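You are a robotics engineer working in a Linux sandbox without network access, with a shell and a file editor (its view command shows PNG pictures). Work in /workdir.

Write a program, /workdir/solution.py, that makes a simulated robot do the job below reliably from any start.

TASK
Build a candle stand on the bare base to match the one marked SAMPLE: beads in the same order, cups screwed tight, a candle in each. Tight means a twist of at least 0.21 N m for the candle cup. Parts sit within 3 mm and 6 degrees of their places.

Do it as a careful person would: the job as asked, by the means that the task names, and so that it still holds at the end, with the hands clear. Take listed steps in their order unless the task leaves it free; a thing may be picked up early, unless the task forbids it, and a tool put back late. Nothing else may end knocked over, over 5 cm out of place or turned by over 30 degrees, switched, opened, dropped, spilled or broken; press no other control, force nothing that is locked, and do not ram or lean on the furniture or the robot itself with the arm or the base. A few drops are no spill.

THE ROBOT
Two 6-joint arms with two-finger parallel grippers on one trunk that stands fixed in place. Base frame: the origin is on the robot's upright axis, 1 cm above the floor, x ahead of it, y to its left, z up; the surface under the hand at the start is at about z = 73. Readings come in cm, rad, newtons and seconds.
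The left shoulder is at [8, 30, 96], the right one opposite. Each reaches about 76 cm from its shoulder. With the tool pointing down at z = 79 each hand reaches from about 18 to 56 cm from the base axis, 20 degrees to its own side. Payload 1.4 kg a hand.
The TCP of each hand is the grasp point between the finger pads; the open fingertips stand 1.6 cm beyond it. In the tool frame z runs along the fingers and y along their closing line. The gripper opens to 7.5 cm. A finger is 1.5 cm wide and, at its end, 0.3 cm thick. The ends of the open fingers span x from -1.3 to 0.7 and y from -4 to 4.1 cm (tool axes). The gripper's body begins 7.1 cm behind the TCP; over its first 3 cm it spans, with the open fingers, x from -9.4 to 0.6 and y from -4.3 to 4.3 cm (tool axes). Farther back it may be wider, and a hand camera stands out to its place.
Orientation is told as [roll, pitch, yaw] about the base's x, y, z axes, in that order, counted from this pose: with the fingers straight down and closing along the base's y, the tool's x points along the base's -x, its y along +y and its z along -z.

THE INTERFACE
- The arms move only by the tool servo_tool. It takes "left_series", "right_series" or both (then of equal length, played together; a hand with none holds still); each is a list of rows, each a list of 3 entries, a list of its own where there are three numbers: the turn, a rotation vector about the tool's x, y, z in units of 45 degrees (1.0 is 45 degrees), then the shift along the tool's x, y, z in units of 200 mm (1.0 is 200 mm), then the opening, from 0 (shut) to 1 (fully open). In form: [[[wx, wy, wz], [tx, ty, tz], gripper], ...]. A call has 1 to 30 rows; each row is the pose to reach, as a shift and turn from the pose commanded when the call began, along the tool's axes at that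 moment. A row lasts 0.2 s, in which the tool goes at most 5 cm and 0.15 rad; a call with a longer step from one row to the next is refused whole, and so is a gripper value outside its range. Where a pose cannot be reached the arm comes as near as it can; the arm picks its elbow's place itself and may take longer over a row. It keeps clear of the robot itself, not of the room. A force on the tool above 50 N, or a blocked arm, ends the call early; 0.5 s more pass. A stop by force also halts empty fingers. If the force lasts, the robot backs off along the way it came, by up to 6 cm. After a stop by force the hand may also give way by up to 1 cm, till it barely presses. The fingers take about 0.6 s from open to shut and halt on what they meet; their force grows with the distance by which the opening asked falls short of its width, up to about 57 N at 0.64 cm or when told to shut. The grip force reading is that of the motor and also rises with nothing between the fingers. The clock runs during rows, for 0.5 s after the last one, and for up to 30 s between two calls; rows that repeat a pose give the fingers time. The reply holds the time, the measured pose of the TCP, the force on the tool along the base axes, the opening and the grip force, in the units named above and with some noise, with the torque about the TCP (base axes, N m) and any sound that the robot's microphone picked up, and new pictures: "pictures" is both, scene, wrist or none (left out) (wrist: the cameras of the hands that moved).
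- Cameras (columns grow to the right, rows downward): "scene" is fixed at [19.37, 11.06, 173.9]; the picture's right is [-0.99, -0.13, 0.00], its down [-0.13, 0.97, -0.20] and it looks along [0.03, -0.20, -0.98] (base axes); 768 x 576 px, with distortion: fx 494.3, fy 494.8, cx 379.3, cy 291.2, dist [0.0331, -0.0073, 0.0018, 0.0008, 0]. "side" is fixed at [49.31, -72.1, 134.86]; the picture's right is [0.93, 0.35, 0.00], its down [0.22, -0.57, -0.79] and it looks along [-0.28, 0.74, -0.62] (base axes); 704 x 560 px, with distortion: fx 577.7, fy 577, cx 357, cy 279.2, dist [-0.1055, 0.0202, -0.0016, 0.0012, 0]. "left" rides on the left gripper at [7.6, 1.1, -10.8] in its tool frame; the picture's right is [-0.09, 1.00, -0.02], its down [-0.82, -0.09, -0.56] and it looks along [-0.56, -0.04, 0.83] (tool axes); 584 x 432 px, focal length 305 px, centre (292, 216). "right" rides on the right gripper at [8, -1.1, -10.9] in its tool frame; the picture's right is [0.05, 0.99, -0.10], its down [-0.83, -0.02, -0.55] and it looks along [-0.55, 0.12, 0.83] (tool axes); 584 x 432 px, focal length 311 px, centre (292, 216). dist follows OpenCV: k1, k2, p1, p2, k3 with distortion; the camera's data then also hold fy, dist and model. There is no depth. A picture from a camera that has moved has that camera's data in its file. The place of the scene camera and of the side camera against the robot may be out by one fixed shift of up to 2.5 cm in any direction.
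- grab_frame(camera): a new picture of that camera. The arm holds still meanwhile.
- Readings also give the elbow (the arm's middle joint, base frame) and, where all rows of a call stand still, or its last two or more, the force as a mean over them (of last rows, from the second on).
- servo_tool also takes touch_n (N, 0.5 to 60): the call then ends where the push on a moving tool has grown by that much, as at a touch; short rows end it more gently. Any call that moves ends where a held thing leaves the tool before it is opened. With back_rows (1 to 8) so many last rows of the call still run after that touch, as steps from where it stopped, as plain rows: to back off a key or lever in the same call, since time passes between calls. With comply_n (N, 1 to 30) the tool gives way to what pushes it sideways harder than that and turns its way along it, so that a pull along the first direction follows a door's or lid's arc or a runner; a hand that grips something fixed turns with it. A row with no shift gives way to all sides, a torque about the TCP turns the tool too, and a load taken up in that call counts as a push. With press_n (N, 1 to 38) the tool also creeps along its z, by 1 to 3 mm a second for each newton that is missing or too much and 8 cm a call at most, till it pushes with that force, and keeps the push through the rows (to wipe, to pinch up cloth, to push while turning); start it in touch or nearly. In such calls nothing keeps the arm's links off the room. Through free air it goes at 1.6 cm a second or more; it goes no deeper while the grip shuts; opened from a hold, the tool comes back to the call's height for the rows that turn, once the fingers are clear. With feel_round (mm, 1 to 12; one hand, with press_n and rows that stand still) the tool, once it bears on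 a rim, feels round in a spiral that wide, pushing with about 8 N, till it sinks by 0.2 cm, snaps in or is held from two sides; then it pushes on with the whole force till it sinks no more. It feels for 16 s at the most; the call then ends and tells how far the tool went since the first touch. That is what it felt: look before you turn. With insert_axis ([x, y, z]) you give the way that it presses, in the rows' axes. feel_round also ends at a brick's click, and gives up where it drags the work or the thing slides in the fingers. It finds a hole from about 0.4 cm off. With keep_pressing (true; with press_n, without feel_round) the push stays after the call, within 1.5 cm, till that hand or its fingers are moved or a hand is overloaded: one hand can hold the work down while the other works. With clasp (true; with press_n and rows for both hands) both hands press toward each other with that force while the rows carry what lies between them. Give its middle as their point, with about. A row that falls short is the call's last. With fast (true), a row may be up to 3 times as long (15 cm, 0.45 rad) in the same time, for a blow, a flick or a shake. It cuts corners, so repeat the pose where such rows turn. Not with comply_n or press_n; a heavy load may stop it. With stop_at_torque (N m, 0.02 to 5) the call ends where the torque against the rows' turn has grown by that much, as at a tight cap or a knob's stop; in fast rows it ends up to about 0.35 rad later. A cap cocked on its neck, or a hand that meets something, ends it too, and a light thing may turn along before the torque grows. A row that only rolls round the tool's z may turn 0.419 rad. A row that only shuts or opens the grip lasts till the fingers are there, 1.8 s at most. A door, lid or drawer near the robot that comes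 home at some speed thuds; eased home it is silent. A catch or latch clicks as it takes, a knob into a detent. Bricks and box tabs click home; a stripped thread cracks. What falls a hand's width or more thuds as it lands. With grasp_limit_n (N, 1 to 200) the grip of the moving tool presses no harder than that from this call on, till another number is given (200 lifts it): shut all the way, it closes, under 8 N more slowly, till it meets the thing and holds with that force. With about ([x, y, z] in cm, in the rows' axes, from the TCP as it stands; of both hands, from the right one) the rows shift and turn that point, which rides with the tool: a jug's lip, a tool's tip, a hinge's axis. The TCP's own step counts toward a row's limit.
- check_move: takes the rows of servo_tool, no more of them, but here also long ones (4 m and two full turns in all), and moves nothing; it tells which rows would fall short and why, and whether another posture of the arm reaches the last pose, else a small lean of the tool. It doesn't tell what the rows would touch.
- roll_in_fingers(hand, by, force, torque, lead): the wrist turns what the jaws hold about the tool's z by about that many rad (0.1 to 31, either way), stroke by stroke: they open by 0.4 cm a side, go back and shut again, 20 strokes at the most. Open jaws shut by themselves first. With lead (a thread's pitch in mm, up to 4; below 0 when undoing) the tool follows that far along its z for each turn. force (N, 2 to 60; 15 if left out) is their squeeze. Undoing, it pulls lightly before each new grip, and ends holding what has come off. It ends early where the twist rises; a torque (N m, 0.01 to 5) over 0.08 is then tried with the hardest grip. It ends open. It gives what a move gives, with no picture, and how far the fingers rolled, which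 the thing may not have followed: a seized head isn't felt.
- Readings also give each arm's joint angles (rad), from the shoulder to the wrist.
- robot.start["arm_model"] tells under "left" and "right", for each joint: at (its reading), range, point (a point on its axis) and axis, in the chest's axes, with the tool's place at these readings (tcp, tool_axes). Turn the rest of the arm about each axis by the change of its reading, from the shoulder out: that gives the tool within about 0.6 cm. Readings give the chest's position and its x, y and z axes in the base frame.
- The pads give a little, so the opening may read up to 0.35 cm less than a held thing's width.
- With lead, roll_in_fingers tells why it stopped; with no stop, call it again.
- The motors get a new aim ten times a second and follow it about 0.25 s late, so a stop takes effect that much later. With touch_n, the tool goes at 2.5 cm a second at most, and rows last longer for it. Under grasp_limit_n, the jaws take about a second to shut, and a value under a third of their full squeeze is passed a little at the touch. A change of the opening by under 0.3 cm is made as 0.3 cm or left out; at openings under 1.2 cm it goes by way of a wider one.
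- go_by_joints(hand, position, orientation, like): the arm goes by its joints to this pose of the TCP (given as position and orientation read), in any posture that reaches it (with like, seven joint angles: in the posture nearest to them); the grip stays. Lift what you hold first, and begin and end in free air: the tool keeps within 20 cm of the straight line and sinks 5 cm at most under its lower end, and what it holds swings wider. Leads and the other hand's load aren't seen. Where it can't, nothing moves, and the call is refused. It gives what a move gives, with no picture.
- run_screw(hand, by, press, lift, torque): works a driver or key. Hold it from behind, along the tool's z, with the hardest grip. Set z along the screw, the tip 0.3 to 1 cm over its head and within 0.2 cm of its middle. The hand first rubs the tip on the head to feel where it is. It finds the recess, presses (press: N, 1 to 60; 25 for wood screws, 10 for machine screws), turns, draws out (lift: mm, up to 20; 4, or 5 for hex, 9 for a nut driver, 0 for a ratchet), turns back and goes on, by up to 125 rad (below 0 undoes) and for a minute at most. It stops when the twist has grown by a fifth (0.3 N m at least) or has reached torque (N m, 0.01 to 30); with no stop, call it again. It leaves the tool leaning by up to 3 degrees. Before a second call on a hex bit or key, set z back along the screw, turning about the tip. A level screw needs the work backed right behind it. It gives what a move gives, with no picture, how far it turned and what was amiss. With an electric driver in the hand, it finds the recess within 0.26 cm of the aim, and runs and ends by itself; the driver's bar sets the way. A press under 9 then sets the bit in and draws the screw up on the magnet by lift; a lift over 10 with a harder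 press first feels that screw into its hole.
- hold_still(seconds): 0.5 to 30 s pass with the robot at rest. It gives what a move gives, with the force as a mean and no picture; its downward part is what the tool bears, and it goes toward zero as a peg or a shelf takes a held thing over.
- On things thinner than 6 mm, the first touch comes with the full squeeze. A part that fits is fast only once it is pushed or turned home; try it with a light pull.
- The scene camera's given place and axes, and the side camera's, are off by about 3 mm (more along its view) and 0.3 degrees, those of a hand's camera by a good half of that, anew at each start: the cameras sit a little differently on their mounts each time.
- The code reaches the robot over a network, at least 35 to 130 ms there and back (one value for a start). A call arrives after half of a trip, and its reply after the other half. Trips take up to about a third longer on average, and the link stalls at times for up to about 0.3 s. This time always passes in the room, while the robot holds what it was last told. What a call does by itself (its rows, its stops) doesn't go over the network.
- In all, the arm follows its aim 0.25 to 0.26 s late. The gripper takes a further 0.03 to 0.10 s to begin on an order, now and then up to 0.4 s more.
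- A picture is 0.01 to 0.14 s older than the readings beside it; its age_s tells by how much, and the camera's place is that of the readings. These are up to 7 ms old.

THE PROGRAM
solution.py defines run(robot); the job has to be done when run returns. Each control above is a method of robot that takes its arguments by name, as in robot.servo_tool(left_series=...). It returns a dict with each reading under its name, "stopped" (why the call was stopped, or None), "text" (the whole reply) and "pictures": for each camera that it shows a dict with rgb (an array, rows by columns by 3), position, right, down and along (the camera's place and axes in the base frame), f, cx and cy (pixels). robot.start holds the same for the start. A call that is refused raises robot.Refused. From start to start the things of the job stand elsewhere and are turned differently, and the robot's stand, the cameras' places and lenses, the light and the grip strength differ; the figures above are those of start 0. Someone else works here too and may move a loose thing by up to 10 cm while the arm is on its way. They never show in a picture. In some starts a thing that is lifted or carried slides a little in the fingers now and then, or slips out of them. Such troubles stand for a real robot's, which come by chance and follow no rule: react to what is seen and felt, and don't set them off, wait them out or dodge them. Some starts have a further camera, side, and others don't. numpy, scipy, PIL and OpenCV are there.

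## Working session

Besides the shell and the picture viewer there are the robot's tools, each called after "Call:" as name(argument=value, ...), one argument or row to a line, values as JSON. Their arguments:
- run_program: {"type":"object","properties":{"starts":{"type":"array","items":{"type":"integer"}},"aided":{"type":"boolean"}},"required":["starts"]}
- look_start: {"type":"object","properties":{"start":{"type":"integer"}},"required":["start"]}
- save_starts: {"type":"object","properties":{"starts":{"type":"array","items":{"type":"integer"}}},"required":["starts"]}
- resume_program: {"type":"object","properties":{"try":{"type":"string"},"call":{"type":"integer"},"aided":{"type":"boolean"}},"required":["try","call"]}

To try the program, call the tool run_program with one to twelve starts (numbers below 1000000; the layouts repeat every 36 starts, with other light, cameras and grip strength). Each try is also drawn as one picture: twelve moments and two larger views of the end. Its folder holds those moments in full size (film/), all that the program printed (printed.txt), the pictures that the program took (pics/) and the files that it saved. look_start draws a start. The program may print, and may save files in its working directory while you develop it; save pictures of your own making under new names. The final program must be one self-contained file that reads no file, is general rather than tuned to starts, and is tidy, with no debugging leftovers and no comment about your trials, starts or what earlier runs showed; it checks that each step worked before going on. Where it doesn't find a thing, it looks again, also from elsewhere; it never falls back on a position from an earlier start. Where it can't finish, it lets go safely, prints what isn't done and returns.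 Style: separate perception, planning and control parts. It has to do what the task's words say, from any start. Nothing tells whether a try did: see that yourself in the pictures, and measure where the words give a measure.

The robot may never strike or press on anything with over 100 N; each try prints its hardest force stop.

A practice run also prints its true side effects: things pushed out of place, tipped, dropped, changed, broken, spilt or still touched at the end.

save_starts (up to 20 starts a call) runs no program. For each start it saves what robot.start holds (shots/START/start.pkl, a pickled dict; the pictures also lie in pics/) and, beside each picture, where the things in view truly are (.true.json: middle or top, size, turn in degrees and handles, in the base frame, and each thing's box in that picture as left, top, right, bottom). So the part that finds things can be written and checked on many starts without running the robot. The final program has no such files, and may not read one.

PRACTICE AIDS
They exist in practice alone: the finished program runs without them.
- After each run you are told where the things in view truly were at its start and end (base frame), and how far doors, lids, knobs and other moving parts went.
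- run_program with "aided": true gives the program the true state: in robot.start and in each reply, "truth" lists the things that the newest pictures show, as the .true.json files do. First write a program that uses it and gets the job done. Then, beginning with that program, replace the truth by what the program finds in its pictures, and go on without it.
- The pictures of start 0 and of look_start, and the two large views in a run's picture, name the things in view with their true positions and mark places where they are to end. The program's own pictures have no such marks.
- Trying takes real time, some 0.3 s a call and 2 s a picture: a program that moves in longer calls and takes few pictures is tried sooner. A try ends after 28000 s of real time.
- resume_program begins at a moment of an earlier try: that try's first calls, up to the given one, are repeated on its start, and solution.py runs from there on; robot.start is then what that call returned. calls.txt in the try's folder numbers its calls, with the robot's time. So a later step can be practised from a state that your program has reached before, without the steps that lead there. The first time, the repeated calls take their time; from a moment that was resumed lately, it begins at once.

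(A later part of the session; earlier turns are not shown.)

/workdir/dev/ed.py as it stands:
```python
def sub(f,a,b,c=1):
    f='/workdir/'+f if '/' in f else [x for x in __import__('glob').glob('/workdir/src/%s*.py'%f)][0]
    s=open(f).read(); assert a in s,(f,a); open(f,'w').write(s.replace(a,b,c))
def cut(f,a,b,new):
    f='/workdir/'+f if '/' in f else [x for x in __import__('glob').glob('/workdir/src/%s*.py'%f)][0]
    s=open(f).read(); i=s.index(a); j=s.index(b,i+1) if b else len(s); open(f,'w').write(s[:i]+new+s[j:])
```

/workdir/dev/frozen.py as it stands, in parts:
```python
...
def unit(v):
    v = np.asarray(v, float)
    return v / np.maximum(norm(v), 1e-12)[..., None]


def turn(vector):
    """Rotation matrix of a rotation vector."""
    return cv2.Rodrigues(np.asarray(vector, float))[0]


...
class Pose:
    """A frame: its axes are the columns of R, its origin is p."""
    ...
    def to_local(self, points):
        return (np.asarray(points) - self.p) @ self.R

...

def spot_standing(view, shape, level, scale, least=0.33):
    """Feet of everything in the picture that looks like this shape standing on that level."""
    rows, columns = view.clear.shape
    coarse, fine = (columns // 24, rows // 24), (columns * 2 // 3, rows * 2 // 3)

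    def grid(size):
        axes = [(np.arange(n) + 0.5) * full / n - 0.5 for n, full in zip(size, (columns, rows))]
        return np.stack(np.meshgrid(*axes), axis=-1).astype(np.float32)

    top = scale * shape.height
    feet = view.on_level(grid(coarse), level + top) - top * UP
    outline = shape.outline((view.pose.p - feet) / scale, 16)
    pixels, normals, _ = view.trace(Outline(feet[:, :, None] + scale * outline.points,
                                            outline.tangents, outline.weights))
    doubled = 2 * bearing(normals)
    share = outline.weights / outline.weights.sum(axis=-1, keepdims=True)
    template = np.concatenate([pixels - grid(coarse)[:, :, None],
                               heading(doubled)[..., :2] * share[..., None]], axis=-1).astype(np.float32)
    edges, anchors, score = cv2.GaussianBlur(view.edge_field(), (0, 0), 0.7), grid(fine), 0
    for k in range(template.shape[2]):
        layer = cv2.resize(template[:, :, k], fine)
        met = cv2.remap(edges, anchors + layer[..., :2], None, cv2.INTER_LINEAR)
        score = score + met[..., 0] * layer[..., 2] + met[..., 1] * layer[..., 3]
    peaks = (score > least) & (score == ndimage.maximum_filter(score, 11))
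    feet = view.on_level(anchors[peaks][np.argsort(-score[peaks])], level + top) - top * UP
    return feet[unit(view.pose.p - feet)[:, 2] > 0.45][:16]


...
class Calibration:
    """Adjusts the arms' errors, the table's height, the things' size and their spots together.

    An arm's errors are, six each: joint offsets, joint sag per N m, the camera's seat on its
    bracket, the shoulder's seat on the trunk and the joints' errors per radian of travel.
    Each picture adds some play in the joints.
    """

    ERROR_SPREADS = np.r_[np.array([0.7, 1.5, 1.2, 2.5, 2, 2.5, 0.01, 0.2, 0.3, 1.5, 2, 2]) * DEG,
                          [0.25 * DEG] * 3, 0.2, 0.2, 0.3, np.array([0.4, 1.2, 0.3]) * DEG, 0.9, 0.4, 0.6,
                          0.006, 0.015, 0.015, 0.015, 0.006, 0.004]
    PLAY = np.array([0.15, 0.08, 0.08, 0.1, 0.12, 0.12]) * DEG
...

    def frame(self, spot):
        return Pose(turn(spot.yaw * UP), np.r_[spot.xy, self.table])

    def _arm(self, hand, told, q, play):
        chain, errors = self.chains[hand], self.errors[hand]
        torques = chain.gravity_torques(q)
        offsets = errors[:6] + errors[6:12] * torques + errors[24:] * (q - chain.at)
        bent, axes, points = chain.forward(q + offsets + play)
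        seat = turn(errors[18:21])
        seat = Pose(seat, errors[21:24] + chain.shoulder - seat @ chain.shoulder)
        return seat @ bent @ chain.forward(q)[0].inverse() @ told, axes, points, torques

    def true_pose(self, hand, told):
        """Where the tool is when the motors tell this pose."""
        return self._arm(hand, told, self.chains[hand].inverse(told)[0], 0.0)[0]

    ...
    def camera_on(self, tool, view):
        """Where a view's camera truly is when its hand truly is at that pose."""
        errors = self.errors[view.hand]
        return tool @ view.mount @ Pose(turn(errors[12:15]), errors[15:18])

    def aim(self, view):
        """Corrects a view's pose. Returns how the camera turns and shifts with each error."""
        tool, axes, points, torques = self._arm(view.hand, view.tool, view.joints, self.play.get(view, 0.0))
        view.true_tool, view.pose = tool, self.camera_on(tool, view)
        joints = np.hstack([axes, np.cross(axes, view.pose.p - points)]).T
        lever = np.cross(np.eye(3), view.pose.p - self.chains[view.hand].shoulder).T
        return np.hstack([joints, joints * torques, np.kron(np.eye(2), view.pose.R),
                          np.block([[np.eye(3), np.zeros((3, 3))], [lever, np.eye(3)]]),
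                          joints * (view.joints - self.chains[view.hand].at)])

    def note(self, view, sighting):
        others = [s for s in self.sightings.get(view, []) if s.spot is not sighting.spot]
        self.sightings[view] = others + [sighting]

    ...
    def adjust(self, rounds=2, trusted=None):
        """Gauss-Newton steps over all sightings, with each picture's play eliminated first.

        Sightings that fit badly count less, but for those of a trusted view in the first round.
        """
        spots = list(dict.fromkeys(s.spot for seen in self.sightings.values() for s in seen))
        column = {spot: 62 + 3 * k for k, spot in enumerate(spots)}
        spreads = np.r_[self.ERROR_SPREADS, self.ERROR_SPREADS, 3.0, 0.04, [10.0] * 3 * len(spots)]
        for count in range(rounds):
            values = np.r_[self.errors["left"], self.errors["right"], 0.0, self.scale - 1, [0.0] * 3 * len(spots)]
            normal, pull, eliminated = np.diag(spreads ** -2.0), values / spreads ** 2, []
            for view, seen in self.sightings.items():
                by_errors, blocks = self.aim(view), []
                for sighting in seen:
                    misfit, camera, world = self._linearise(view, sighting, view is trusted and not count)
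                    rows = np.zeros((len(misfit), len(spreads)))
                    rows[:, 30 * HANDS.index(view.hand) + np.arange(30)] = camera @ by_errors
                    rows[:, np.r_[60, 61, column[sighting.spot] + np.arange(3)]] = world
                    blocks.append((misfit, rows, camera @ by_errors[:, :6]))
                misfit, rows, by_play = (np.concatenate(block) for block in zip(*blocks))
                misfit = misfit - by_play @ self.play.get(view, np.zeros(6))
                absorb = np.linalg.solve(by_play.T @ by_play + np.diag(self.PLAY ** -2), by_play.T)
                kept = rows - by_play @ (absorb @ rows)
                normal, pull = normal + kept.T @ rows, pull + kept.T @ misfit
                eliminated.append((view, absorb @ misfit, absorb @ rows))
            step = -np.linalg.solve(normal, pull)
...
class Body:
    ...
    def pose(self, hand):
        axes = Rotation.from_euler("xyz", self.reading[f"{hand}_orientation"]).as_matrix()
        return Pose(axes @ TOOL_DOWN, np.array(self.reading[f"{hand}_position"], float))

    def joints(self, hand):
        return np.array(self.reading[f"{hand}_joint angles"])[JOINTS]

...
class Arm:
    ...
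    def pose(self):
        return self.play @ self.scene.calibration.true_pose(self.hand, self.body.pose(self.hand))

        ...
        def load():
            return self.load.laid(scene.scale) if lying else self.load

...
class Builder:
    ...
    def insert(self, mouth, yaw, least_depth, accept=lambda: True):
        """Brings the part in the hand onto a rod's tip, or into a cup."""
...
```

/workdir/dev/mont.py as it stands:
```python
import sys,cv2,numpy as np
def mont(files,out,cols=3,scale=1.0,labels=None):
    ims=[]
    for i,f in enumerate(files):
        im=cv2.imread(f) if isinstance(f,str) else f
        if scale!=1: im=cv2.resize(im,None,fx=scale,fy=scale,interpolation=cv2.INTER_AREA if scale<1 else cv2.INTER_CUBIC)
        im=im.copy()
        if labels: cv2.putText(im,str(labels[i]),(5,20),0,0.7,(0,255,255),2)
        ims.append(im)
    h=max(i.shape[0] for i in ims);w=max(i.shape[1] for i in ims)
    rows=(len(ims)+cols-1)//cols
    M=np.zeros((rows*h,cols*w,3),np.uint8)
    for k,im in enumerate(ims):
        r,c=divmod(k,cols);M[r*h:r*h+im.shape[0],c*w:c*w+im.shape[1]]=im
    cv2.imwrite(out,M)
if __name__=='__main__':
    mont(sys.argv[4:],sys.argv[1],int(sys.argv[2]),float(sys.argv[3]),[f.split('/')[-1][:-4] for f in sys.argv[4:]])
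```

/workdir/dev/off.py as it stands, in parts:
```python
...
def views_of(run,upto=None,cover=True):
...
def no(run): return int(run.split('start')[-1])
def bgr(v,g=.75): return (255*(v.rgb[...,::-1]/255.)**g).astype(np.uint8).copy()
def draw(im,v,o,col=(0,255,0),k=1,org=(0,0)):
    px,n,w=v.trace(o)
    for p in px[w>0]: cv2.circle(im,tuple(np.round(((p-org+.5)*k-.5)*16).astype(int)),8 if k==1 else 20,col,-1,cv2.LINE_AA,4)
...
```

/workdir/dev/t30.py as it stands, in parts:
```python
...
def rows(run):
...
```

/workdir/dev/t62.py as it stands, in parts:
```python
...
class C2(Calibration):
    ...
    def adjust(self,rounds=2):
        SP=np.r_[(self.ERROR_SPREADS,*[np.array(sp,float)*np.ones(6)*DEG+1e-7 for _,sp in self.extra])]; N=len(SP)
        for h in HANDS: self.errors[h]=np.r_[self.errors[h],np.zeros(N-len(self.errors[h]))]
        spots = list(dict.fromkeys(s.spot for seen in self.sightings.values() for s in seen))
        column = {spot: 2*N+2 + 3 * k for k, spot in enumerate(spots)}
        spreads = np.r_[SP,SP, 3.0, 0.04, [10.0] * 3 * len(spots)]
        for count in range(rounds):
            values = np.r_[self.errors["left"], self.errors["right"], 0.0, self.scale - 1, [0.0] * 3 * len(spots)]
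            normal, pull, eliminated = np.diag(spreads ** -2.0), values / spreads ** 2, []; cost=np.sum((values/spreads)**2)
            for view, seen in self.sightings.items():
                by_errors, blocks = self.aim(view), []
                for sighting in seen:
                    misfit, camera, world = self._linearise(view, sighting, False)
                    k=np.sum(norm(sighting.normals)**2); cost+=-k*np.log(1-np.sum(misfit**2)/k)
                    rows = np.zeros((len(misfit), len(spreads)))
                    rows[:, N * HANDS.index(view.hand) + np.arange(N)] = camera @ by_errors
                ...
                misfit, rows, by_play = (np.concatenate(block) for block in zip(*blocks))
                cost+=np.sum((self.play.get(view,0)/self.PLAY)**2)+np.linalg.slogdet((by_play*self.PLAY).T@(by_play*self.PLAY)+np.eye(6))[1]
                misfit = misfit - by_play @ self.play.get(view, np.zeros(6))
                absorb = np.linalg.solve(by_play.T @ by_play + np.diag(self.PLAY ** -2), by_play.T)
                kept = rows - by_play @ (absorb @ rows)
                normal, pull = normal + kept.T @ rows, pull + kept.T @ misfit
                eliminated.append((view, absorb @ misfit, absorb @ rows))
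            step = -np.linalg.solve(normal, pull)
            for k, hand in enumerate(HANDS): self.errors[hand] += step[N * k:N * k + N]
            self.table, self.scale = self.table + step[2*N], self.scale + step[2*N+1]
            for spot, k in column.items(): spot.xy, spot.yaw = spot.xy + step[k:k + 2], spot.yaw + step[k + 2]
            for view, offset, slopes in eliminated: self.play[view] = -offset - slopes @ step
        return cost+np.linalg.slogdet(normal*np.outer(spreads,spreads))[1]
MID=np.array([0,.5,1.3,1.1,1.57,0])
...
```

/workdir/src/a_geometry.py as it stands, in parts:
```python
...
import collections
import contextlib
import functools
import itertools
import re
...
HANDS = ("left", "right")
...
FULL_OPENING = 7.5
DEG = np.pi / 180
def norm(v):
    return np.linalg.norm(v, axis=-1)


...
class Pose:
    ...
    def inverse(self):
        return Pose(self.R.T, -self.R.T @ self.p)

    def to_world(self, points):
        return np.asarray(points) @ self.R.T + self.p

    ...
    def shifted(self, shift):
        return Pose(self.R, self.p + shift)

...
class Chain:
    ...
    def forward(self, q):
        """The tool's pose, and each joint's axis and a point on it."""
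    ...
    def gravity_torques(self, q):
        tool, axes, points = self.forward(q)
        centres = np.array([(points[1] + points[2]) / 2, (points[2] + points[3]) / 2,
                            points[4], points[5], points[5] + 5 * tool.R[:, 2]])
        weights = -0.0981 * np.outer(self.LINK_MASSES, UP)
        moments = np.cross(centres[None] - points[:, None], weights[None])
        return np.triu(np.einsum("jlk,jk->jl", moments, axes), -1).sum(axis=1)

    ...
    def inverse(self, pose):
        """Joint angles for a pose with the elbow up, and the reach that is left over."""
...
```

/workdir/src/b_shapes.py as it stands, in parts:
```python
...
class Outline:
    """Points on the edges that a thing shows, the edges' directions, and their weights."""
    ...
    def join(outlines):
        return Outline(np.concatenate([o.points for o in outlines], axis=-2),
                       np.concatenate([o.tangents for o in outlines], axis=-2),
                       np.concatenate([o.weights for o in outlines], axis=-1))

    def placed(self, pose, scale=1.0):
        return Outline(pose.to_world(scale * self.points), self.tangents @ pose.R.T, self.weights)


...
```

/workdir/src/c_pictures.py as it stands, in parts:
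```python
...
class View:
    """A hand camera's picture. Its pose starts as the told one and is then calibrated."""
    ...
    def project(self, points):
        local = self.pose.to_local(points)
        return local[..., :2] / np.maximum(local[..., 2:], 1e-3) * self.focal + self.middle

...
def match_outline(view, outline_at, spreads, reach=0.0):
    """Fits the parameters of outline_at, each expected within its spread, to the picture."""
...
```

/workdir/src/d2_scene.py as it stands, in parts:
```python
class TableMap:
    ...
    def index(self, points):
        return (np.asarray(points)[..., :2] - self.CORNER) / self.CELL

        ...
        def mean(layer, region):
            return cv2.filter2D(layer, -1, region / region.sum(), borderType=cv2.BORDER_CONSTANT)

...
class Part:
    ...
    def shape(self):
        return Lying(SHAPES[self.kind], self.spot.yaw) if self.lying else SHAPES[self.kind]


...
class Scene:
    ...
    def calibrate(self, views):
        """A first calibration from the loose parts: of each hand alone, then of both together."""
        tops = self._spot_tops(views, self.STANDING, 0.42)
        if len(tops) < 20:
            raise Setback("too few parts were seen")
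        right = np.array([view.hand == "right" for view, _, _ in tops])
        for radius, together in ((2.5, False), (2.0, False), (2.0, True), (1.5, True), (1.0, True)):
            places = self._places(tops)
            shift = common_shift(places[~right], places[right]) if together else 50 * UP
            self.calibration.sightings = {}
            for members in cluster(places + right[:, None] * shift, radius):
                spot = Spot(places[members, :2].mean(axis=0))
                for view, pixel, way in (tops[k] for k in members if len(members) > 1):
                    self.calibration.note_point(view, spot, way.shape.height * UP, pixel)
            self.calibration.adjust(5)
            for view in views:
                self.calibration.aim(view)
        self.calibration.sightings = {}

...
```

View /workdir/view/a.png

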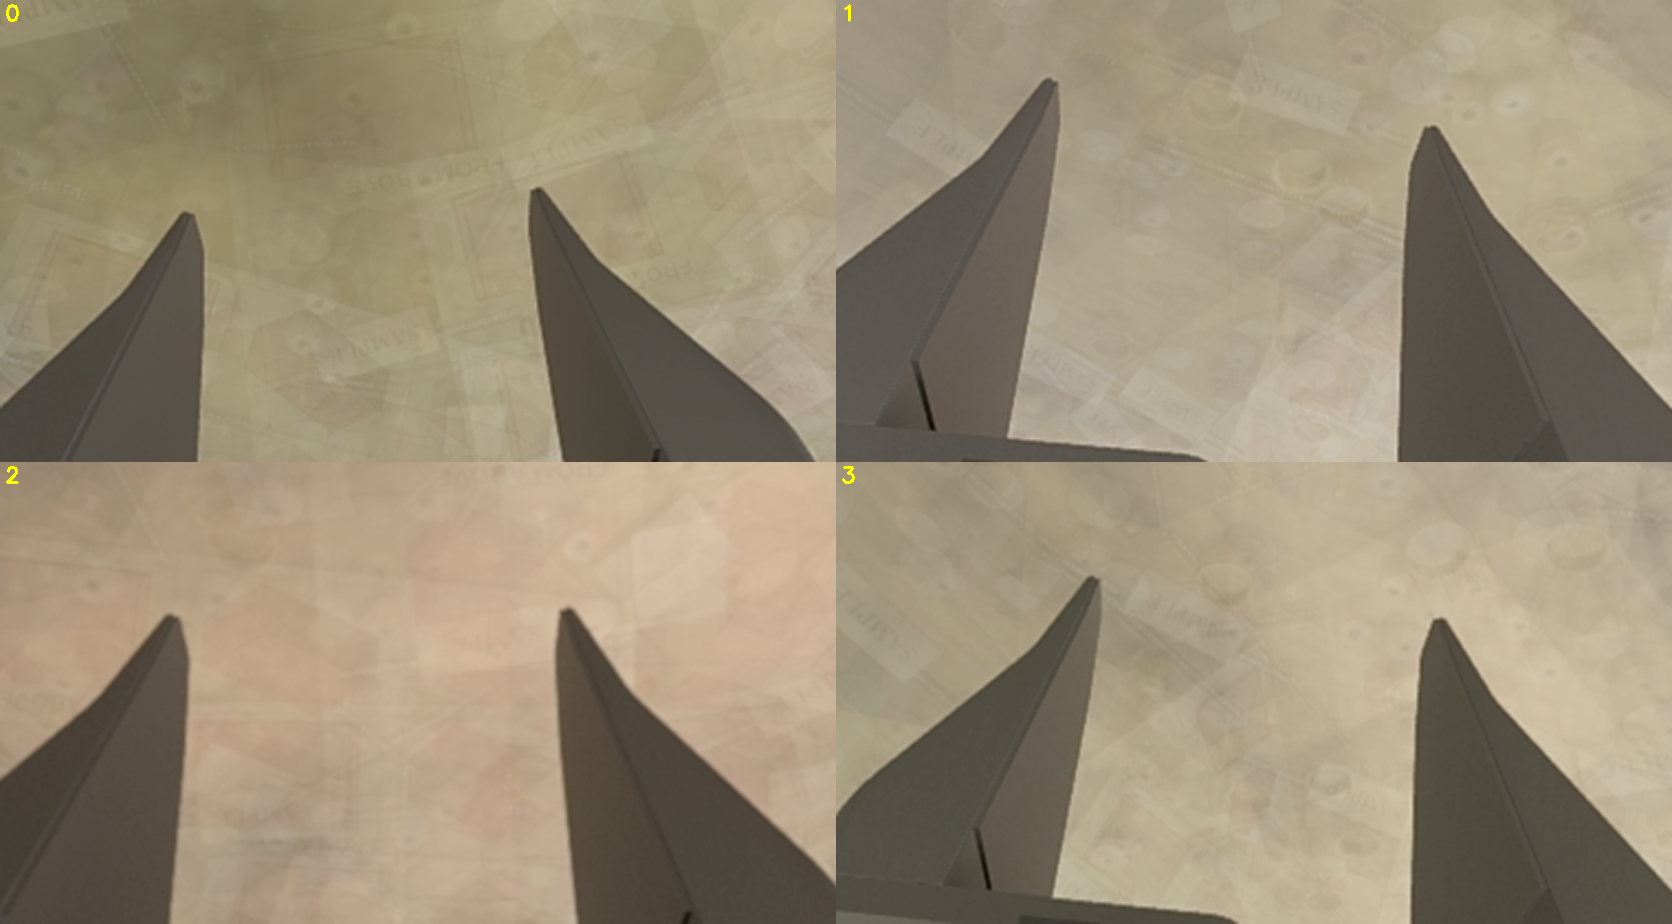

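```bash
cd /workdir && sed -n 145,162p src/b_shapes.py; sed -n 1,22p src/c_pictures.py; cat > dev/t68.py <<'EOF'
import sys; sys.path.insert(0,'dev')
from off import *
from scipy.optimize import least_squares
D=pickle.load(open('dev/fingers.pkl','rb')); V=[]; seen=set()
for run,h,rgb,f,mid,R,p,w in D:
    if (no(run),h) in seen: continue
    seen.add((no(run),h))
    v=View.__new__(View); v.rgb=rgb; v.focal=f; v.middle=mid; v.mount=v.pose=Pose(R,p); v.clear=np.ones(rgb.shape[:2],np.uint8); v.w=np.median(w); v.run=run; v.hand=h; V.append(v)
print(len(V),set(v.w for v in V))
def outline(g,w):
    c=np.array([(g[0],g[1],-3.0),(g[0],g[2],g[3]),(g[4],g[5],g[6]),(g[4],g[7],g[6]),(g[8],g[7],g[6]),(g[9],g[7],-1.5)])
    P,T=[],[]
    for s in(-1,1):
        cc=(c+[0,w/2,0])*[1,s,1]
        for a,b in zip(cc,cc[1:]): P.append(np.linspace(a,b,10)[1:-1]); T.append([unit(b-a)]*8)
    P=np.vstack(P); return Outline(P,np.vstack(T),np.ones(len(P))/20)
g=np.array([.65,1.9,.7,-1.1,.65,.25,1.6,0,-.5,-2.9]); X=np.zeros((len(V),4))
def at(v,g,x): return outline(g,v.w).placed(Pose(turn(x[3]*v.mount.R[:,2]),v.mount.R@x[:3]))
for it in range(4):
    M=[match_outline(v,lambda x:at(v,g,x),[.3,.3,.3,.005],14) for v in V]; X=np.array([m.change for m in M])
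    print(np.percentile([m.score for m in M],[0,10,50]),X.mean(0),X.std(0))
    for _ in range(2):
        A=np.zeros((10+4*len(V),)*2); r=np.zeros(len(A)); A[:10,:10]=np.eye(10)/.3**2; E=[]
        for k,(v,m) in enumerate(zip(V,M)):
            f=lambda y:np.sum((v.project(at(v,y[:10],y[10:]).points)-m.pixels)*m.normals,1)*np.sqrt(m.weights*20)/.6
            y=np.r_[g,X[k]]; e=f(y); J=np.array([(f(y+d)-e)/1e-4 for d in np.eye(14)*1e-4]).T; E.append(e)
            i=np.r_[0:10,10+4*k:14+4*k]; pr=np.r_[np.zeros(10),np.array([.2,.2,.2,.004])**-2]
            A[np.ix_(i,i)]+=J.T@J+np.diag(pr); r[i]+=J.T@e+pr*y
        s=-np.linalg.solve(A,r); g=g+s[:10]; X=X+s[10:].reshape(-1,4)
    print('g',np.round(g,3).tolist(),.6*np.std(E))
for v,x,m in zip(V,X,M):
    if '026' in v.run:
        c=pickle.load(open(v.run+'/ck66.pkl','rb')).scene.calibration if os.path.exists(v.run+'/ck66.pkl') else None
        if c:
            e=c.errors[v.hand]; tip=v.mount.to_local([0,0,1.]); print(v.run[-2:],v.hand[0],-x[:3],e[15:18]+np.cross(e[12:15],tip),'%.2f %.2f'%(-x[3]/DEG,e[14]/DEG),'%.2f'%m.score)
ims=[]
for v,x in list(zip(V,X))[-2:]:
    im=cv2.resize(bgr(v,.6)[130:290,140:460],None,fx=3,fy=3,interpolation=cv2.INTER_CUBIC); draw(im,v,at(v,g,x),k=3,org=(140,130)); ims.append(im)
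mont(ims,'view/a.png',2,1,[0,1])
EOF
python3 dev/t68.py
```

```text
def plate_outline():
    corners = PLATE * [[1, 1, 1], [-1, 1, 1], [-1, -1, 1], [1, -1, 1]]
    sides = []
    for start, end in zip(corners, np.roll(corners, -1, axis=0)):
        points = np.linspace(start, end, int(norm(end - start) / 0.6))[1:-1]
        sides.append(Outline(points, unit(end - start) + 0 * points, np.full(len(points), 0.03)))
    return Outline.join(sides)


def rod_outline(rod, eye, beads=0):
    """The edges of what stands out of a rod above that many beads."""
    bottom, tip = seat_of(rod, beads)[2], ROD_TIPS[rod]
    shape = Turned(ROD_RADIUS, tip, rings=((0.8 * ROD_RADIUS, tip, 0.3, (90, 0)),),
                   walls=(((ROD_RADIUS, bottom), (ROD_RADIUS, tip), 0.15 * (tip - bottom)),))
    return shape.outline(eye - ROD_FEET[rod], 40).placed(Pose(np.eye(3), ROD_FEET[rod]))

# ======================================================================================
# Perception
# ======================================================================================


def finger_hulls(opening):
    """Corners, in the tool frame, of convex pieces that cover the fingers and their rail."""
    finger = [(0.7, 0.4, 1.75), (-0.8, 0.4, 1.75), (0.1, 3.4, -5.4), (-7.0, 3.4, -4.6), (0.7, 2.4, -8.0)]
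    hulls = [np.array([(x, side * (opening / 2 + y), z) for x, thick, z in finger for y in (-0.12, thick)])
             for side in (-1, 1)]
    return hulls + [np.array(list(itertools.product((0.0, -10.0), (-6.0, 6.0), (-5.7, -9.5))))]


def camera_pose(picture):
    axes = np.array([picture["right"], picture["down"], picture["along"]]).T
    return Pose(Rotation.from_matrix(axes).as_matrix(), np.array(picture["position"], float))


class View:
    """A hand camera's picture. Its pose starts as the told one and is then calibrated."""

    CHANNELS = np.array([[0.35, 0.45, 0.2], [0.9, -0.9, 0.0], [0.4, 0.4, -0.8]], np.float32)
86 {np.float64(7.51), np.float64(7.5), np.float64(7.49)}
[0.4  0.71 0.73] [ 0.01  0.06 -0.08  0.  ] [0.11 0.11 0.19 0.  ]
g [0.825, 1.511, 0.653, -1.529, 0.768, 0.193, 1.302, -0.069, -0.407, -2.496] 0.19881783335430406
[0.76 0.78 0.79] [ 0.    0.01 -0.    0.  ] [0.11 0.11 0.19 0.  ]
g [0.967, 1.13, 0.559, -1.65, 0.913, 0.118, 1.059, -0.141, -0.234, -2.178] 0.1797987686572951
[0.9  0.91 0.92] [ 0.   -0.01 -0.01  0.  ] [0.11 0.11 0.19 0.  ]
g [1.066, 1.033, 0.489, -1.709, 1.016, 0.065, 0.894, -0.191, -0.097, -1.957] 0.14662561028764765
[0.91 0.91 0.93] [ 0. -0. -0.  0.] [0.11 0.1  0.19 0.  ]
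g [1.126, 0.965, 0.45, -1.777, 1.081, 0.03, 0.786, -0.224, -0.009, -1.812] 0.14170097784402064
15 l [-0.13  0.06  0.18] [-0.07  0.18  0.12] -0.06 0.16 0.92
15 r [ 0.04  0.1  -0.21] [-0.01  0.02 -0.03] -0.16 -0.12 0.93
16 l [-0.07 -0.06  0.05] [-0.03  0.03  0.14] -0.07 -0.01 0.92
16 r [ 0.12 -0.08  0.01] [-0.01  0.07 -0.01] -0.08 0.01 0.93
18 l [ 0.    0.19 -0.2 ] [ 0.05  0.17 -0.01] -0.08 -0.03 0.92
18 r [-0.   -0.03 -0.03] [-0.06 -0.01 -0.01] -0.25 -0.07 0.92
19 l [ 0.04 -0.08 -0.2 ] [ 0.09 -0.08 -0.15] -0.23 0.02 0.93
19 r [ 0.17 -0.01  0.14] [0.11 0.06 0.08] -0.10 0.06 0.92
20 l [ 0.01 -0.17  0.34] [ 0.13 -0.03  0.25] -0.04 -0.06 0.92
20 r [-0.07  0.03  0.32] [-0.14  0.18  0.23] -0.03 -0.05 0.93
22 l [-0.13 -0.02  0.33] [-0.02  0.1   0.26] -0.04 0.06 0.92
22 r [-0.1  -0.02 -0.09] [-0.21  0.   -0.02] -0.12 -0.03 0.93
23 l [ 0.17 -0.21 -0.38] [ 0.16 -0.17 -0.23] -0.16 -0.13 0.94
23 r [-0.06  0.03 -0.16] [-0.12  0.06 -0.01] -0.12 -0.05 0.92
24 l [ 0.06 -0.11 -0.23] [ 0.1  -0.07 -0.16] -0.23 -0.11 0.92
24 r [0.06 0.04 0.09] [0.05 0.1  0.08] -0.02 0.09 0.92
25 l [-0.3   0.14 -0.01] [-0.3   0.17  0.1 ] 0.04 0.02 0.93
25 r [ 0.11 -0.04  0.19] [0.06 0.06 0.15] -0.02 -0.04 0.92
26 l [-0.19 -0.11  0.12] [-0.09  0.08  0.03] -0.19 -0.02 0.91
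26 r [ 0.04  0.26 -0.15] [-0.02  0.15  0.08] -0.02 -0.01 0.92
27 l [-0.06 -0.14 -0.28] [-0.01 -0.11 -0.25] 0.14 -0.01 0.93
27 r [ 0.27 -0.14 -0.11] [ 0.16 -0.07 -0.13] 0.11 0.03 0.92
28 l [ 0.01 -0.01  0.  ] [0.07 0.01 0.08] -0.02 0.01 0.92
28 r [ 0.18  0.09 -0.38] [ 0.14 -0.06 -0.22] 0.15 0.03 0.94
```

View /workdir/view/a.png

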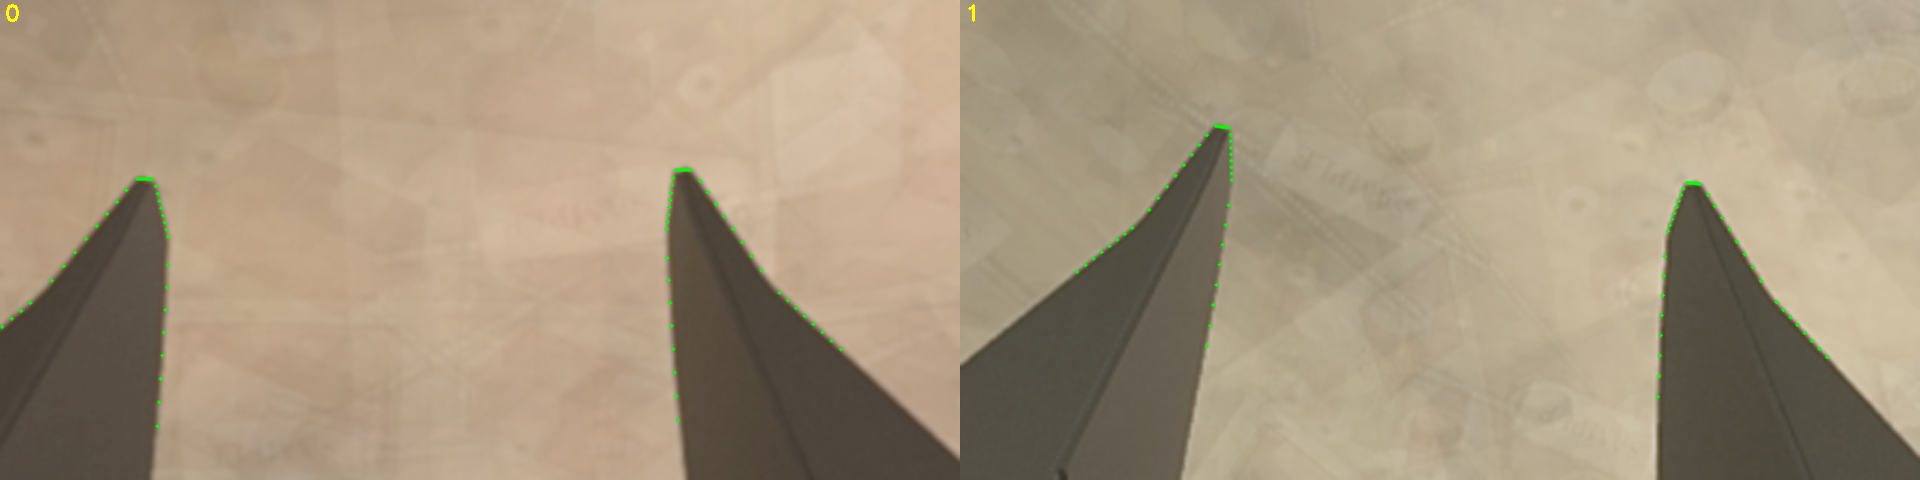

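```bash
cd /workdir && sed -i 's|A\[:10,:10\]=np.eye(10)/.3\*\*2;|A[:10,:10]=np.eye(10)/.3**2; A[6,6]=A[0,0]=A[7,7]=1e12;|; s|g=np.array(\[.65,1.9,.7,-1.1,.65,.25,1.6,0,-.5,-2.9\])|g=np.array([.6,1.7,.7,-1.1,.6,.25,1.6,0,-.5,-2.7])|' dev/t68.py && python3 dev/t68.py | head -14; cat dev/ed.py
```

```text
86 {np.float64(7.51), np.float64(7.5), np.float64(7.49)}
[0.63 0.68 0.71] [ 0.    0.02 -0.06  0.  ] [0.11 0.11 0.2  0.  ]
g [0.6, 1.51, 0.723, -1.123, 0.558, 0.273, 1.6, 0.0, -0.604, -2.943] 0.16546648717892293
[0.48 0.91 0.92] [ 0.   -0.02 -0.09  0.  ] [0.12 0.11 0.19 0.  ]
g [0.6, 1.506, 0.718, -1.126, 0.552, 0.272, 1.6, 0.0, -0.641, -2.962] 0.16098719007645804
[0.49 0.91 0.92] [ 0.01 -0.02 -0.1   0.  ] [0.11 0.11 0.19 0.  ]
g [0.6, 1.506, 0.717, -1.126, 0.552, 0.271, 1.6, 0.0, -0.651, -2.963] 0.16143494948268378
[0.49 0.91 0.92] [ 0.01 -0.02 -0.1   0.  ] [0.11 0.11 0.19 0.  ]
g [0.6, 1.505, 0.717, -1.126, 0.552, 0.271, 1.6, 0.0, -0.654, -2.964] 0.16150052933771541
15 l [-0.09  0.09  0.29] [-0.07  0.18  0.12] -0.05 0.16 0.92
15 r [ 0.01  0.13 -0.09] [-0.01  0.02 -0.03] -0.16 -0.12 0.92
16 l [ 0.02 -0.06  0.16] [-0.03  0.03  0.14] -0.07 -0.01 0.92
16 r [ 0.06 -0.07  0.14] [-0.01  0.07 -0.01] -0.08 0.01 0.93
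18 l [ 0.04  0.22 -0.08] [ 0.05  0.17 -0.01] -0.08 -0.03 0.92
def sub(f,a,b,c=1):
    f='/workdir/'+f if '/' in f else [x for x in __import__('glob').glob('/workdir/src/%s*.py'%f)][0]
    s=open(f).read(); assert a in s,(f,a); open(f,'w').write(s.replace(a,b,c))
def cut(f,a,b,new):
    f='/workdir/'+f if '/' in f else [x for x in __import__('glob').glob('/workdir/src/%s*.py'%f)][0]
    s=open(f).read(); i=s.index(a); j=s.index(b,i+1) if b else len(s); open(f,'w').write(s[:i]+new+s[j:])
```

```bash
cd /workdir && sed -n 1,40p src/a_geometry.py && python3 - <<'EOF'
import sys; sys.path.insert(0,'dev')
from ed import *
cut('b_','def plate_outline():','def rod_outline','''def line_outline(corners, spacing, weight):
    """The straight edges from each corner to the next."""
    edges = []
    for start, end in itertools.pairwise(corners):
        points = np.linspace(start, end, max(int(norm(end - start) / spacing), 6))[1:-1]
        edges.append(Outline(points, unit(end - start) + 0 * points, np.full(len(points), weight)))
    return Outline.join(edges)


def plate_outline():
    return line_outline(PLATE * [[1, 1, 1], [-1, 1, 1], [-1, -1, 1], [1, -1, 1], [1, 1, 1]], 0.6, 0.03)


def finger_outline(opening):
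    """The edges that the fingers show to their hand's camera, in the tool frame."""
    corners = np.array([(0.6, 1.53, -3.0), (0.6, 0.745, -1.125), (0.55, 0.3, 1.6), (0.55, 0.025, 1.6),
                        (-0.65, 0.025, 1.6), (-2.96, 0.025, -1.5)]) + [0, opening / 2, 0]
    return Outline.join([line_outline(corners * [1, side, 1], 0.3, 0.06) for side in (-1, 1)])


''')
sub('c_','def spot_standing(','''def match_fingers(views):
    """How far a hand's camera sits off its told place, in the tool frame, by the open fingers in its views."""
    blend = copy.copy(views[0])
    blend.rgb = np.mean([view.rgb for view in views], axis=0)
    blend.pose, blend.clear = blend.mount, np.ones_like(blend.clear)
    outline = finger_outline(FULL_OPENING)

    def fit(rough):
        match = match_outline(blend, lambda shift: outline.placed(Pose(np.eye(3), -rough - shift)), [0.3] * 3, 14)
        return match.score, rough + match.change

    score, shift = max((fit(depth * blend.mount.R[:, 2]) for depth in (-0.35, 0.0, 0.35)), key=lambda pair: pair[0])
    return shift * (score > 0.6)


def spot_standing(''')
sub('a_','import contextlib\n','import contextlib\nimport copy\n')
cut('d1','    An arm\'s errors are','    def frame','''    An arm's errors are, six each: joint offsets, joint sag per N m, the joints' errors per radian
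    of travel and per its square, the camera's seat on its bracket (beyond what the fingers show of
    it) and the shoulder's seat on the trunk. Each picture adds some play in the joints.
    """

    ERROR_SPREADS = np.r_[DEG * np.array([0.7, 1.5, 1.2, 2.5, 2.0, 2.5, 0.01, 0.2, 0.3, 1.5, 2.0, 2.0,
                                          0.35, 0.85, 0.85, 0.85, 0.35, 0.25, 0.05, 0.6, 0.6, 0.5, 0.05, 0.02]),
                          [0.25 * DEG] * 3, [0.05] * 3, DEG * np.array([0.4, 1.2, 0.3]), 0.9, 0.4, 0.6]
    PLAY = np.array([0.15, 0.08, 0.08, 0.1, 0.12, 0.12]) * DEG

    def __init__(self, chains, table):
        self.chains = chains
        self.errors = {hand: np.zeros_like(self.ERROR_SPREADS) for hand in HANDS}
        self.camera_shifts = {hand: np.zeros(3) for hand in HANDS}
        self.table, self.scale = table, 1.0
        self.sightings, self.play = {}, {}

''')
cut('d1','        torques = chain.gravity_torques(q)','    def true_pose','''        causes = np.array([np.ones(6), chain.gravity_torques(q), q - chain.at, (q - chain.at) ** 2])
        bent, axes, points = chain.forward(q + np.sum(errors[:24].reshape(4, 6) * causes, axis=0) + play)
        seat = turn(errors[30:33])
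        seat = Pose(seat, errors[33:] + chain.shoulder - seat @ chain.shoulder)
        return seat @ bent @ chain.forward(q)[0].inverse() @ told, axes, points, causes

''')
sub('d1','        return tool @ view.mount @ Pose(turn(errors[12:15]), errors[15:18])','        return tool @ view.mount.shifted(self.camera_shifts[view.hand]) @ Pose(turn(errors[24:27]), errors[27:30])')
sub('d1','tool, axes, points, torques = self._arm','tool, axes, points, causes = self._arm')
cut('d1','        return np.hstack([joints, joints * torques','    def note(','''        return np.hstack([*(joints * cause for cause in causes), np.kron(np.eye(2), view.pose.R),
                          np.block([[np.eye(3), np.zeros((3, 3))], [lever, np.eye(3)]])])

''')
sub('d1','''        column = {spot: 62 + 3 * k for k, spot in enumerate(spots)}
        spreads = np.r_[self.ERROR_SPREADS, self.ERROR_SPREADS, 3.0, 0.04, [10.0] * 3 * len(spots)]
''','''        spreads = np.r_[3.0, 0.04, self.ERROR_SPREADS, self.ERROR_SPREADS, [10.0] * 3 * len(spots)]
        sizes = [len(self.ERROR_SPREADS)] * len(HANDS) + [3] * len(spots)
        columns = dict(zip([*HANDS, *spots], np.split(np.arange(2, len(spreads)), np.cumsum(sizes))))
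''')
sub('d1','values = np.r_[self.errors["left"], self.errors["right"], 0.0, self.scale - 1, [0.0] * 3 * len(spots)]','values = np.r_[0.0, self.scale - 1, self.errors["left"], self.errors["right"], [0.0] * 3 * len(spots)]')
sub('d1','''rows[:, 30 * HANDS.index(view.hand) + np.arange(30)] = camera @ by_errors
                    rows[:, np.r_[60, 61, column[sighting.spot] + np.arange(3)]] = world''','''rows[:, columns[view.hand]] = camera @ by_errors
                    rows[:, np.r_[0, 1, columns[sighting.spot]]] = world''')
cut('d1','            for k, hand in enumerate(HANDS):','            for view, offset, slopes','''            self.table, self.scale = self.table + step[0], self.scale + step[1]
            for hand in HANDS:
                self.errors[hand] += step[columns[hand]]
            for spot in spots:
                spot.xy, spot.yaw = spot.xy + step[columns[spot][:2]], spot.yaw + step[columns[spot][2]]
''')
sub('d2','''        """A first calibration from the loose parts: of each hand alone, then of both together."""
''','''        """A first calibration from the fingers and the loose parts: of each hand alone, then of both."""
        for hand in HANDS:
            self.calibration.camera_shifts[hand] = match_fingers([view for view in views if view.hand == hand])
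''')
EOF
cat >> dev/off.py <<'EOF'
def upgrade(j,run):
    c=j.scene.calibration
    if len(c.errors['left'])==30:
        b,V,L=views_of(run,30,False); c.camera_shifts={}
        for h in HANDS:
            e=c.errors[h]; c.camera_shifts[h]=match_fingers([v for v in V if v.hand==h])
            c.errors[h]=np.r_[e[:12],e[24:],np.zeros(6),e[12:15],e[15:18]-b.mounts[h].R.T@c.camera_shifts[h],e[18:24]]
    return j
def ck(run,n): return upgrade(pickle.load(open('%s/ck%s.pkl'%(run,n),'rb')),run)
EOF
cat > dev/t69.py <<'EOF'
import sys; sys.path.insert(0,'dev')
from off import *
run='runs/026_start23'
for n in (66,84,218,241,294,320):
    c=ck(run,n).scene.calibration
    for r in (0,8):
        c.adjust(r); low=[min(v.true_tool.to_world([[.55,y,1.6] for y in(-2.4,2.4)]+[[-.65,y,1.6] for y in(-2.4,2.4)])[:,2])-c.table for v in c.sightings]
        print(n,r,'%.3f %.2f'%(c.scale,c.table),c.errors['left'][27:30],c.errors['right'][27:30],['%s%.2f'%(v.hand[0],x) for v,x in zip(c.sightings,low) if x<1])
D=pickle.load(open('dev/fingers.pkl','rb')); X=[]
for run,h,rgb,f,mid,R,p,w in D:
    v=View.__new__(View); v.rgb=rgb; v.focal=f; v.middle=mid; v.mount=v.pose=Pose(R,p); v.clear=np.ones(rgb.shape[:2],np.uint8); X.append(R.T@match_fingers([v]))
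print(np.mean(X,0),np.std(X,0),np.abs(X).max(0),np.sum(norm(np.array(X))==0))
EOF
python3 dev/t69.py
```

```text
"""Builds a candle stand like the sample: threads the beads, screws on the cups, sets the candles.

The file has four parts: geometry, perception, planning and control. Lengths are in cm and
angles in radians, in the robot's base frame unless a name says otherwise.
"""
import collections
import contextlib
import functools
import itertools
import re
from dataclasses import dataclass, replace

import cv2
import numpy as np
from scipy import ndimage
from scipy.cluster.hierarchy import fclusterdata
from scipy.spatial.distance import cdist
from scipy.spatial.transform import Rotation


class Setback(Exception):
    """A step did not work out."""


# ======================================================================================
# Geometry
# ======================================================================================

HANDS = ("left", "right")
UP = np.array([0.0, 0.0, 1.0])
TOOL_DOWN = np.diag([-1.0, 1.0, -1.0])
JOINTS = [0, 1, 3, 4, 5, 6]  # the readings hold an unused third joint
FULL_OPENING = 7.5
DEG = np.pi / 180


def norm(v):
    return np.linalg.norm(v, axis=-1)


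66 0 0.973 74.96 [-0.07  0.02  0.13] [ 0.05 -0.03  0.13] []
66 8 0.977 74.44 [-0.01  0.01  0.  ] [0. 0. 0.] []
84 0 0.985 73.80 [-0.06  0.11 -0.18] [ 0.03 -0.16  0.16] []
84 8 0.984 73.79 [-0.   -0.01 -0.02] [ 0.   -0.01 -0.  ] []
218 0 0.991 73.22 [-0.06 -0.07  0.09] [ 0.01 -0.23  0.16] ['l0.34', 'l0.29', 'l0.40', 'l0.35']
218 8 0.991 73.41 [-0.01 -0.01 -0.01] [-0.   -0.03 -0.01] ['l0.25', 'l0.20', 'l0.29', 'l0.24']
241 0 0.985 73.88 [-0.06  0.02  0.06] [ 0.04 -0.17  0.22] ['l0.19', 'l0.14', 'r0.62', 'r0.38', 'r0.36']
241 8 0.985 74.03 [-0.    0.01 -0.  ] [-0.   -0.01  0.  ] ['l0.19', 'l0.15', 'r0.35', 'r0.10', 'r0.09']
294 0 0.993 73.29 [-0.23  0.07  0.31] [ 0.04 -0.28  0.21] ['r0.98', 'r0.74', 'r0.72', 'l0.59', 'l0.35']
294 8 0.991 73.77 [-0.02  0.07  0.04] [-0.   -0.04 -0.01] ['r0.51', 'r0.26', 'r0.25', 'l0.34', 'l-0.07']
320 0 0.993 73.32 [-0.22  0.04  0.36] [ 0.05 -0.39  0.46] ['l0.52', 'l0.38', 'r0.80', 'r0.78', 'r0.75']
320 8 0.991 74.01 [-0.02  0.06  0.05] [-0.   -0.02  0.03] ['l0.16', 'l-0.09', 'r0.30', 'r0.28', 'r0.26']
[0.   0.03 0.01] [0.11 0.11 0.19] [0.33 0.32 0.47] 0
```

```bash
cd /workdir && grep -v "settle\|step\|cup #\|poised" runs/026_start20/out.txt | grep -A12 "ADD 1 metal\|ADD 0 candle" | tail -27 | cut -c1-130;  grep -v "settle\|step\|cup #\|poised" runs/026_start19/out.txt | grep -A22 "ADD 2 candle" | cut -c1-130
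```

```text
ADD 1 metal left [56.   11.64] t 509
   align [ 0.46 -0.23 -0.03] 1.21
   look #308 base None n 2 play [-0.13 -0.02 -0.06] tb 74.13 sc 1.003
   align [ 0.18  0.07 -0.11] 0.75
   look #310 base None n 1 play [-0.11 -0.09 -0.01] tb 73.78 sc 1.006
   look #312 base None n 1 play [-0.08 -0.08  0.  ] tb 73.72 sc 1.007
   look #316 base None n 1 play [-0.19 -0.1  -0.04] tb 73.62 sc 1.009
  width 2.68
   look #319 base None n 0 play [-0.23 -0.14  0.01] tb 73.62 sc 1.009
  held [-0.01 -0.1   2.05] 0.50
   align [0. 0. 0.] 0.63
   look #321 base 0.54 n 1 play [-0.01 -0.   -0.01] tb 73.60 sc 1.009
   look #327 base 0.55 n 1 play [ 0.   -0.01  0.  ] tb 73.57 sc 1.010
--
ADD 0 candle left [40.75 -6.19] t 1143
   align [ 0.41 -0.04 -0.04] 1.44
   look #617 base None n 1 play [-0.23 -0.12 -0.04] tb 74.14 sc 1.004
   align [ 0.19 -0.06  0.  ] 0.84
   look #620 base None n 1 play [-0.25 -0.12 -0.05] tb 73.93 sc 1.007
   look #624 base None n 1 play [-0.23 -0.09 -0.06] tb 73.74 sc 1.009
   look #626 base None n 1 play [-0.19 -0.08 -0.05] tb 73.45 sc 1.012
  width 2.77
   look #629 base None n 0 play [-0.22 -0.11 -0.03] tb 73.45 sc 1.012
  held [-0.09 -0.02  5.01] 0.66
   align [0.25 0.09 0.17] 0.62
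   look #631 base 0.56 n 1 play [-0.02  0.   -0.02] tb 73.45 sc 1.012
   look #637 base 0.59 n 1 play [-0.03 -0.   -0.03] tb 73.38 sc 1.013
ADD 2 candle right [ 52.8  -16.51] t 1379
   align [0.34 0.5  0.05] 1.65
   look #756 base None n 1 play [-0.09 -0.14 -0.13] tb 73.28 sc 1.000
   look #758 base None n 1 play [-0.08 -0.01 -0.09] tb 73.18 sc 1.001
  width 2.76
   look #761 base None n 0 play [-0.09  0.01 -0.13] tb 73.18 sc 1.001
  held [-0.32 -0.03  4.27] 0.33
  SWUNG [-0.08 -0.08  0.51] [ 0.   -0.35 -0.  ] 0.5025548624646913
   align [-0.18  0.11 -0.06] 1.93
   look #763 base 0.45 n 2 play [ 0.02 -0.05 -0.01] tb 73.18 sc 1.001
   look #767 base 0.44 n 2 play [-0.03  0.07  0.02] tb 73.18 sc 1.001
   look #772 base 0.46 n 2 play [0.   0.02 0.03] tb 73.18 sc 1.000
   look #774 base 0.44 n 2 play [-0.03  0.06  0.02] tb 73.19 sc 1.000
  peck candle [ 0.07 -0.03  1.02] [0.07 0.04 1.03]
  lowered [ 0.   -0.03  0.42]
   look #778 base 0.43 n 2 play [ 0.   -0.02 -0.02] tb 73.18 sc 1.000
  on candle 0.43
FETCH candle False False right [ 59.79 -17.58] [ 48.8  -20.2   73.18] lean 25
   align [ 0.4   0.59 -0.13] 1.56
   look #780 base None n 1 play [-0.07 -0.18 -0.1 ] tb 73.18 sc 1.004
   look #782 base None n 1 play [-0.06 -0.01 -0.05] tb 73.11 sc 1.005
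   look #784 base None n 1 play [-0.04 -0.01 -0.03] tb 73.09 sc 1.006
  width 2.76
```

```bash
cd /workdir && sed -i 's/e\[:30\]/e[:36]/; s/e\[30:\]/e[36:]/' dev/t62.py && cat > dev/t63.py <<'EOF'
import sys; sys.path.insert(0,'dev')
from t62 import *
for d,n0 in (('runs/026_start20',630),('runs/026_start19',790),('runs/026_start23',290)):
    n=min(n for n in (int(f.split('ck')[-1][:-4]) for f in glob.glob(d+'/ck*.pkl')) if n>n0)
    c0=ck(d,n).scene.calibration; c0.__class__=C2; c0.extra=[]; e0=c0.adjust(8); print(d,n,c0.scale)
    for v,seen in c0.sightings.items():
        if norm(c0.play[v]/c0.PLAY)>2.6: print('  ',v.hand[0],v.joints,np.round(c0.play[v]/c0.PLAY,1),len(seen),'lean %.0f'%(np.arccos(-v.true_tool.R[2,2])/DEG))
    def get(ex=[]):
        c=copy.deepcopy(c0); c.extra=ex; return c
    c=get(); c.ERROR_SPREADS=c.ERROR_SPREADS.copy(); c.ERROR_SPREADS[18:24]=1e-7; o=['noquad %.0f %.3f'%(c.adjust(6)-e0,c.scale)]
    for name,ex in {**M,'tanh':[(lambda q,c:np.tanh((c.gravity_torques(q)-.25)/.1),[0,0,0,1,0,0])],'t2':[(lambda q,c:(c.gravity_torques(q)-[0,8,5,.4,0,0])**2,[0,.05,1,3,3,3])],
      'x':[(lambda q,c:(q-MID)[[1]*6],1)],'y':[(lambda q,c:(q-MID)[[2]*6],1)],'w':[(lambda q,c:(q-MID)[[0]*6],1)],'z':[(lambda q,c:(q-MID)[[5]*6],.5)],'zz':[(lambda q,c:(q-MID)[[5]*6]**2,.5)],'inv':[(lambda q,c:1/q[[2]*6],.5)]}.items():
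        c=get(ex); o.append('%s %.0f %.3f'%(name,c.adjust(6)-e0,c.scale))
    print(' | '.join(o))
EOF
python3 dev/t63.py
```

```text
runs/026_start20 654 1.008977986024307
   l [ 0.56  0.72  0.75  1.25  1.6  -0.72] [-0.8 -1.  -1.9 -2.5  0.6  0.3] 9 lean 20
noquad 7 1.010 | none -0 1.009 | quad 6 1.009 | f1 21 1.009 | f2 15 1.008 | f3 12 1.008 | f5 10 1.007 | f8 11 1.008 | tanh 3 1.008 | t2 -3 1.007 | x 5 1.004 | y 11 1.006 | w 23 1.009 | z 19 1.008 | zz 25 1.009 | inv -7 1.005
runs/026_start19 795 1.0061807838975696
noquad -0 1.007 | none 0 1.006 | quad 8 1.006 | f1 19 1.007 | f2 13 1.006 | f3 10 1.006 | f5 10 1.006 | f8 9 1.005 | tanh 1 1.005 | t2 1 1.005 | x 15 1.006 | y 20 1.006 | w 25 1.008 | z 24 1.006 | zz 26 1.006 | inv 1 1.005
runs/026_start23 293 0.9909487547730627
   l [0.86 0.12 1.7  1.33 1.57 0.23] [-1.3  0.4  1.6  1.7 -0.4  1.5] 9 lean 6
   l [ 0.56  0.71  0.76  1.25  1.6  -0.72] [-0.4 -3.3 -1.7 -0.2 -1.1  2.1] 5 lean 18
   l [ 0.15  1.14  0.65  1.21  1.58 -1.27] [ 0.3  1.2  2.3  3.2 -1.   0.4] 3 lean 0
   l [ 0.16  1.34  0.51  1.15  1.58 -1.27] [ 2.7  0.2  0.8  1.3 -0.6  0.4] 1 lean 0
noquad 82 0.994 | none -0 0.991 | quad -0 0.991 | f1 7 0.992 | f2 -4 0.991 | f3 -14 0.991 | f5 -11 0.991 | f8 -2 0.991 | tanh 7 0.991 | t2 5 0.990 | x -27 0.992 | y -24 0.988 | w 17 0.993 | z 18 0.988 | zz 16 0.987 | inv -73 0.984
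```

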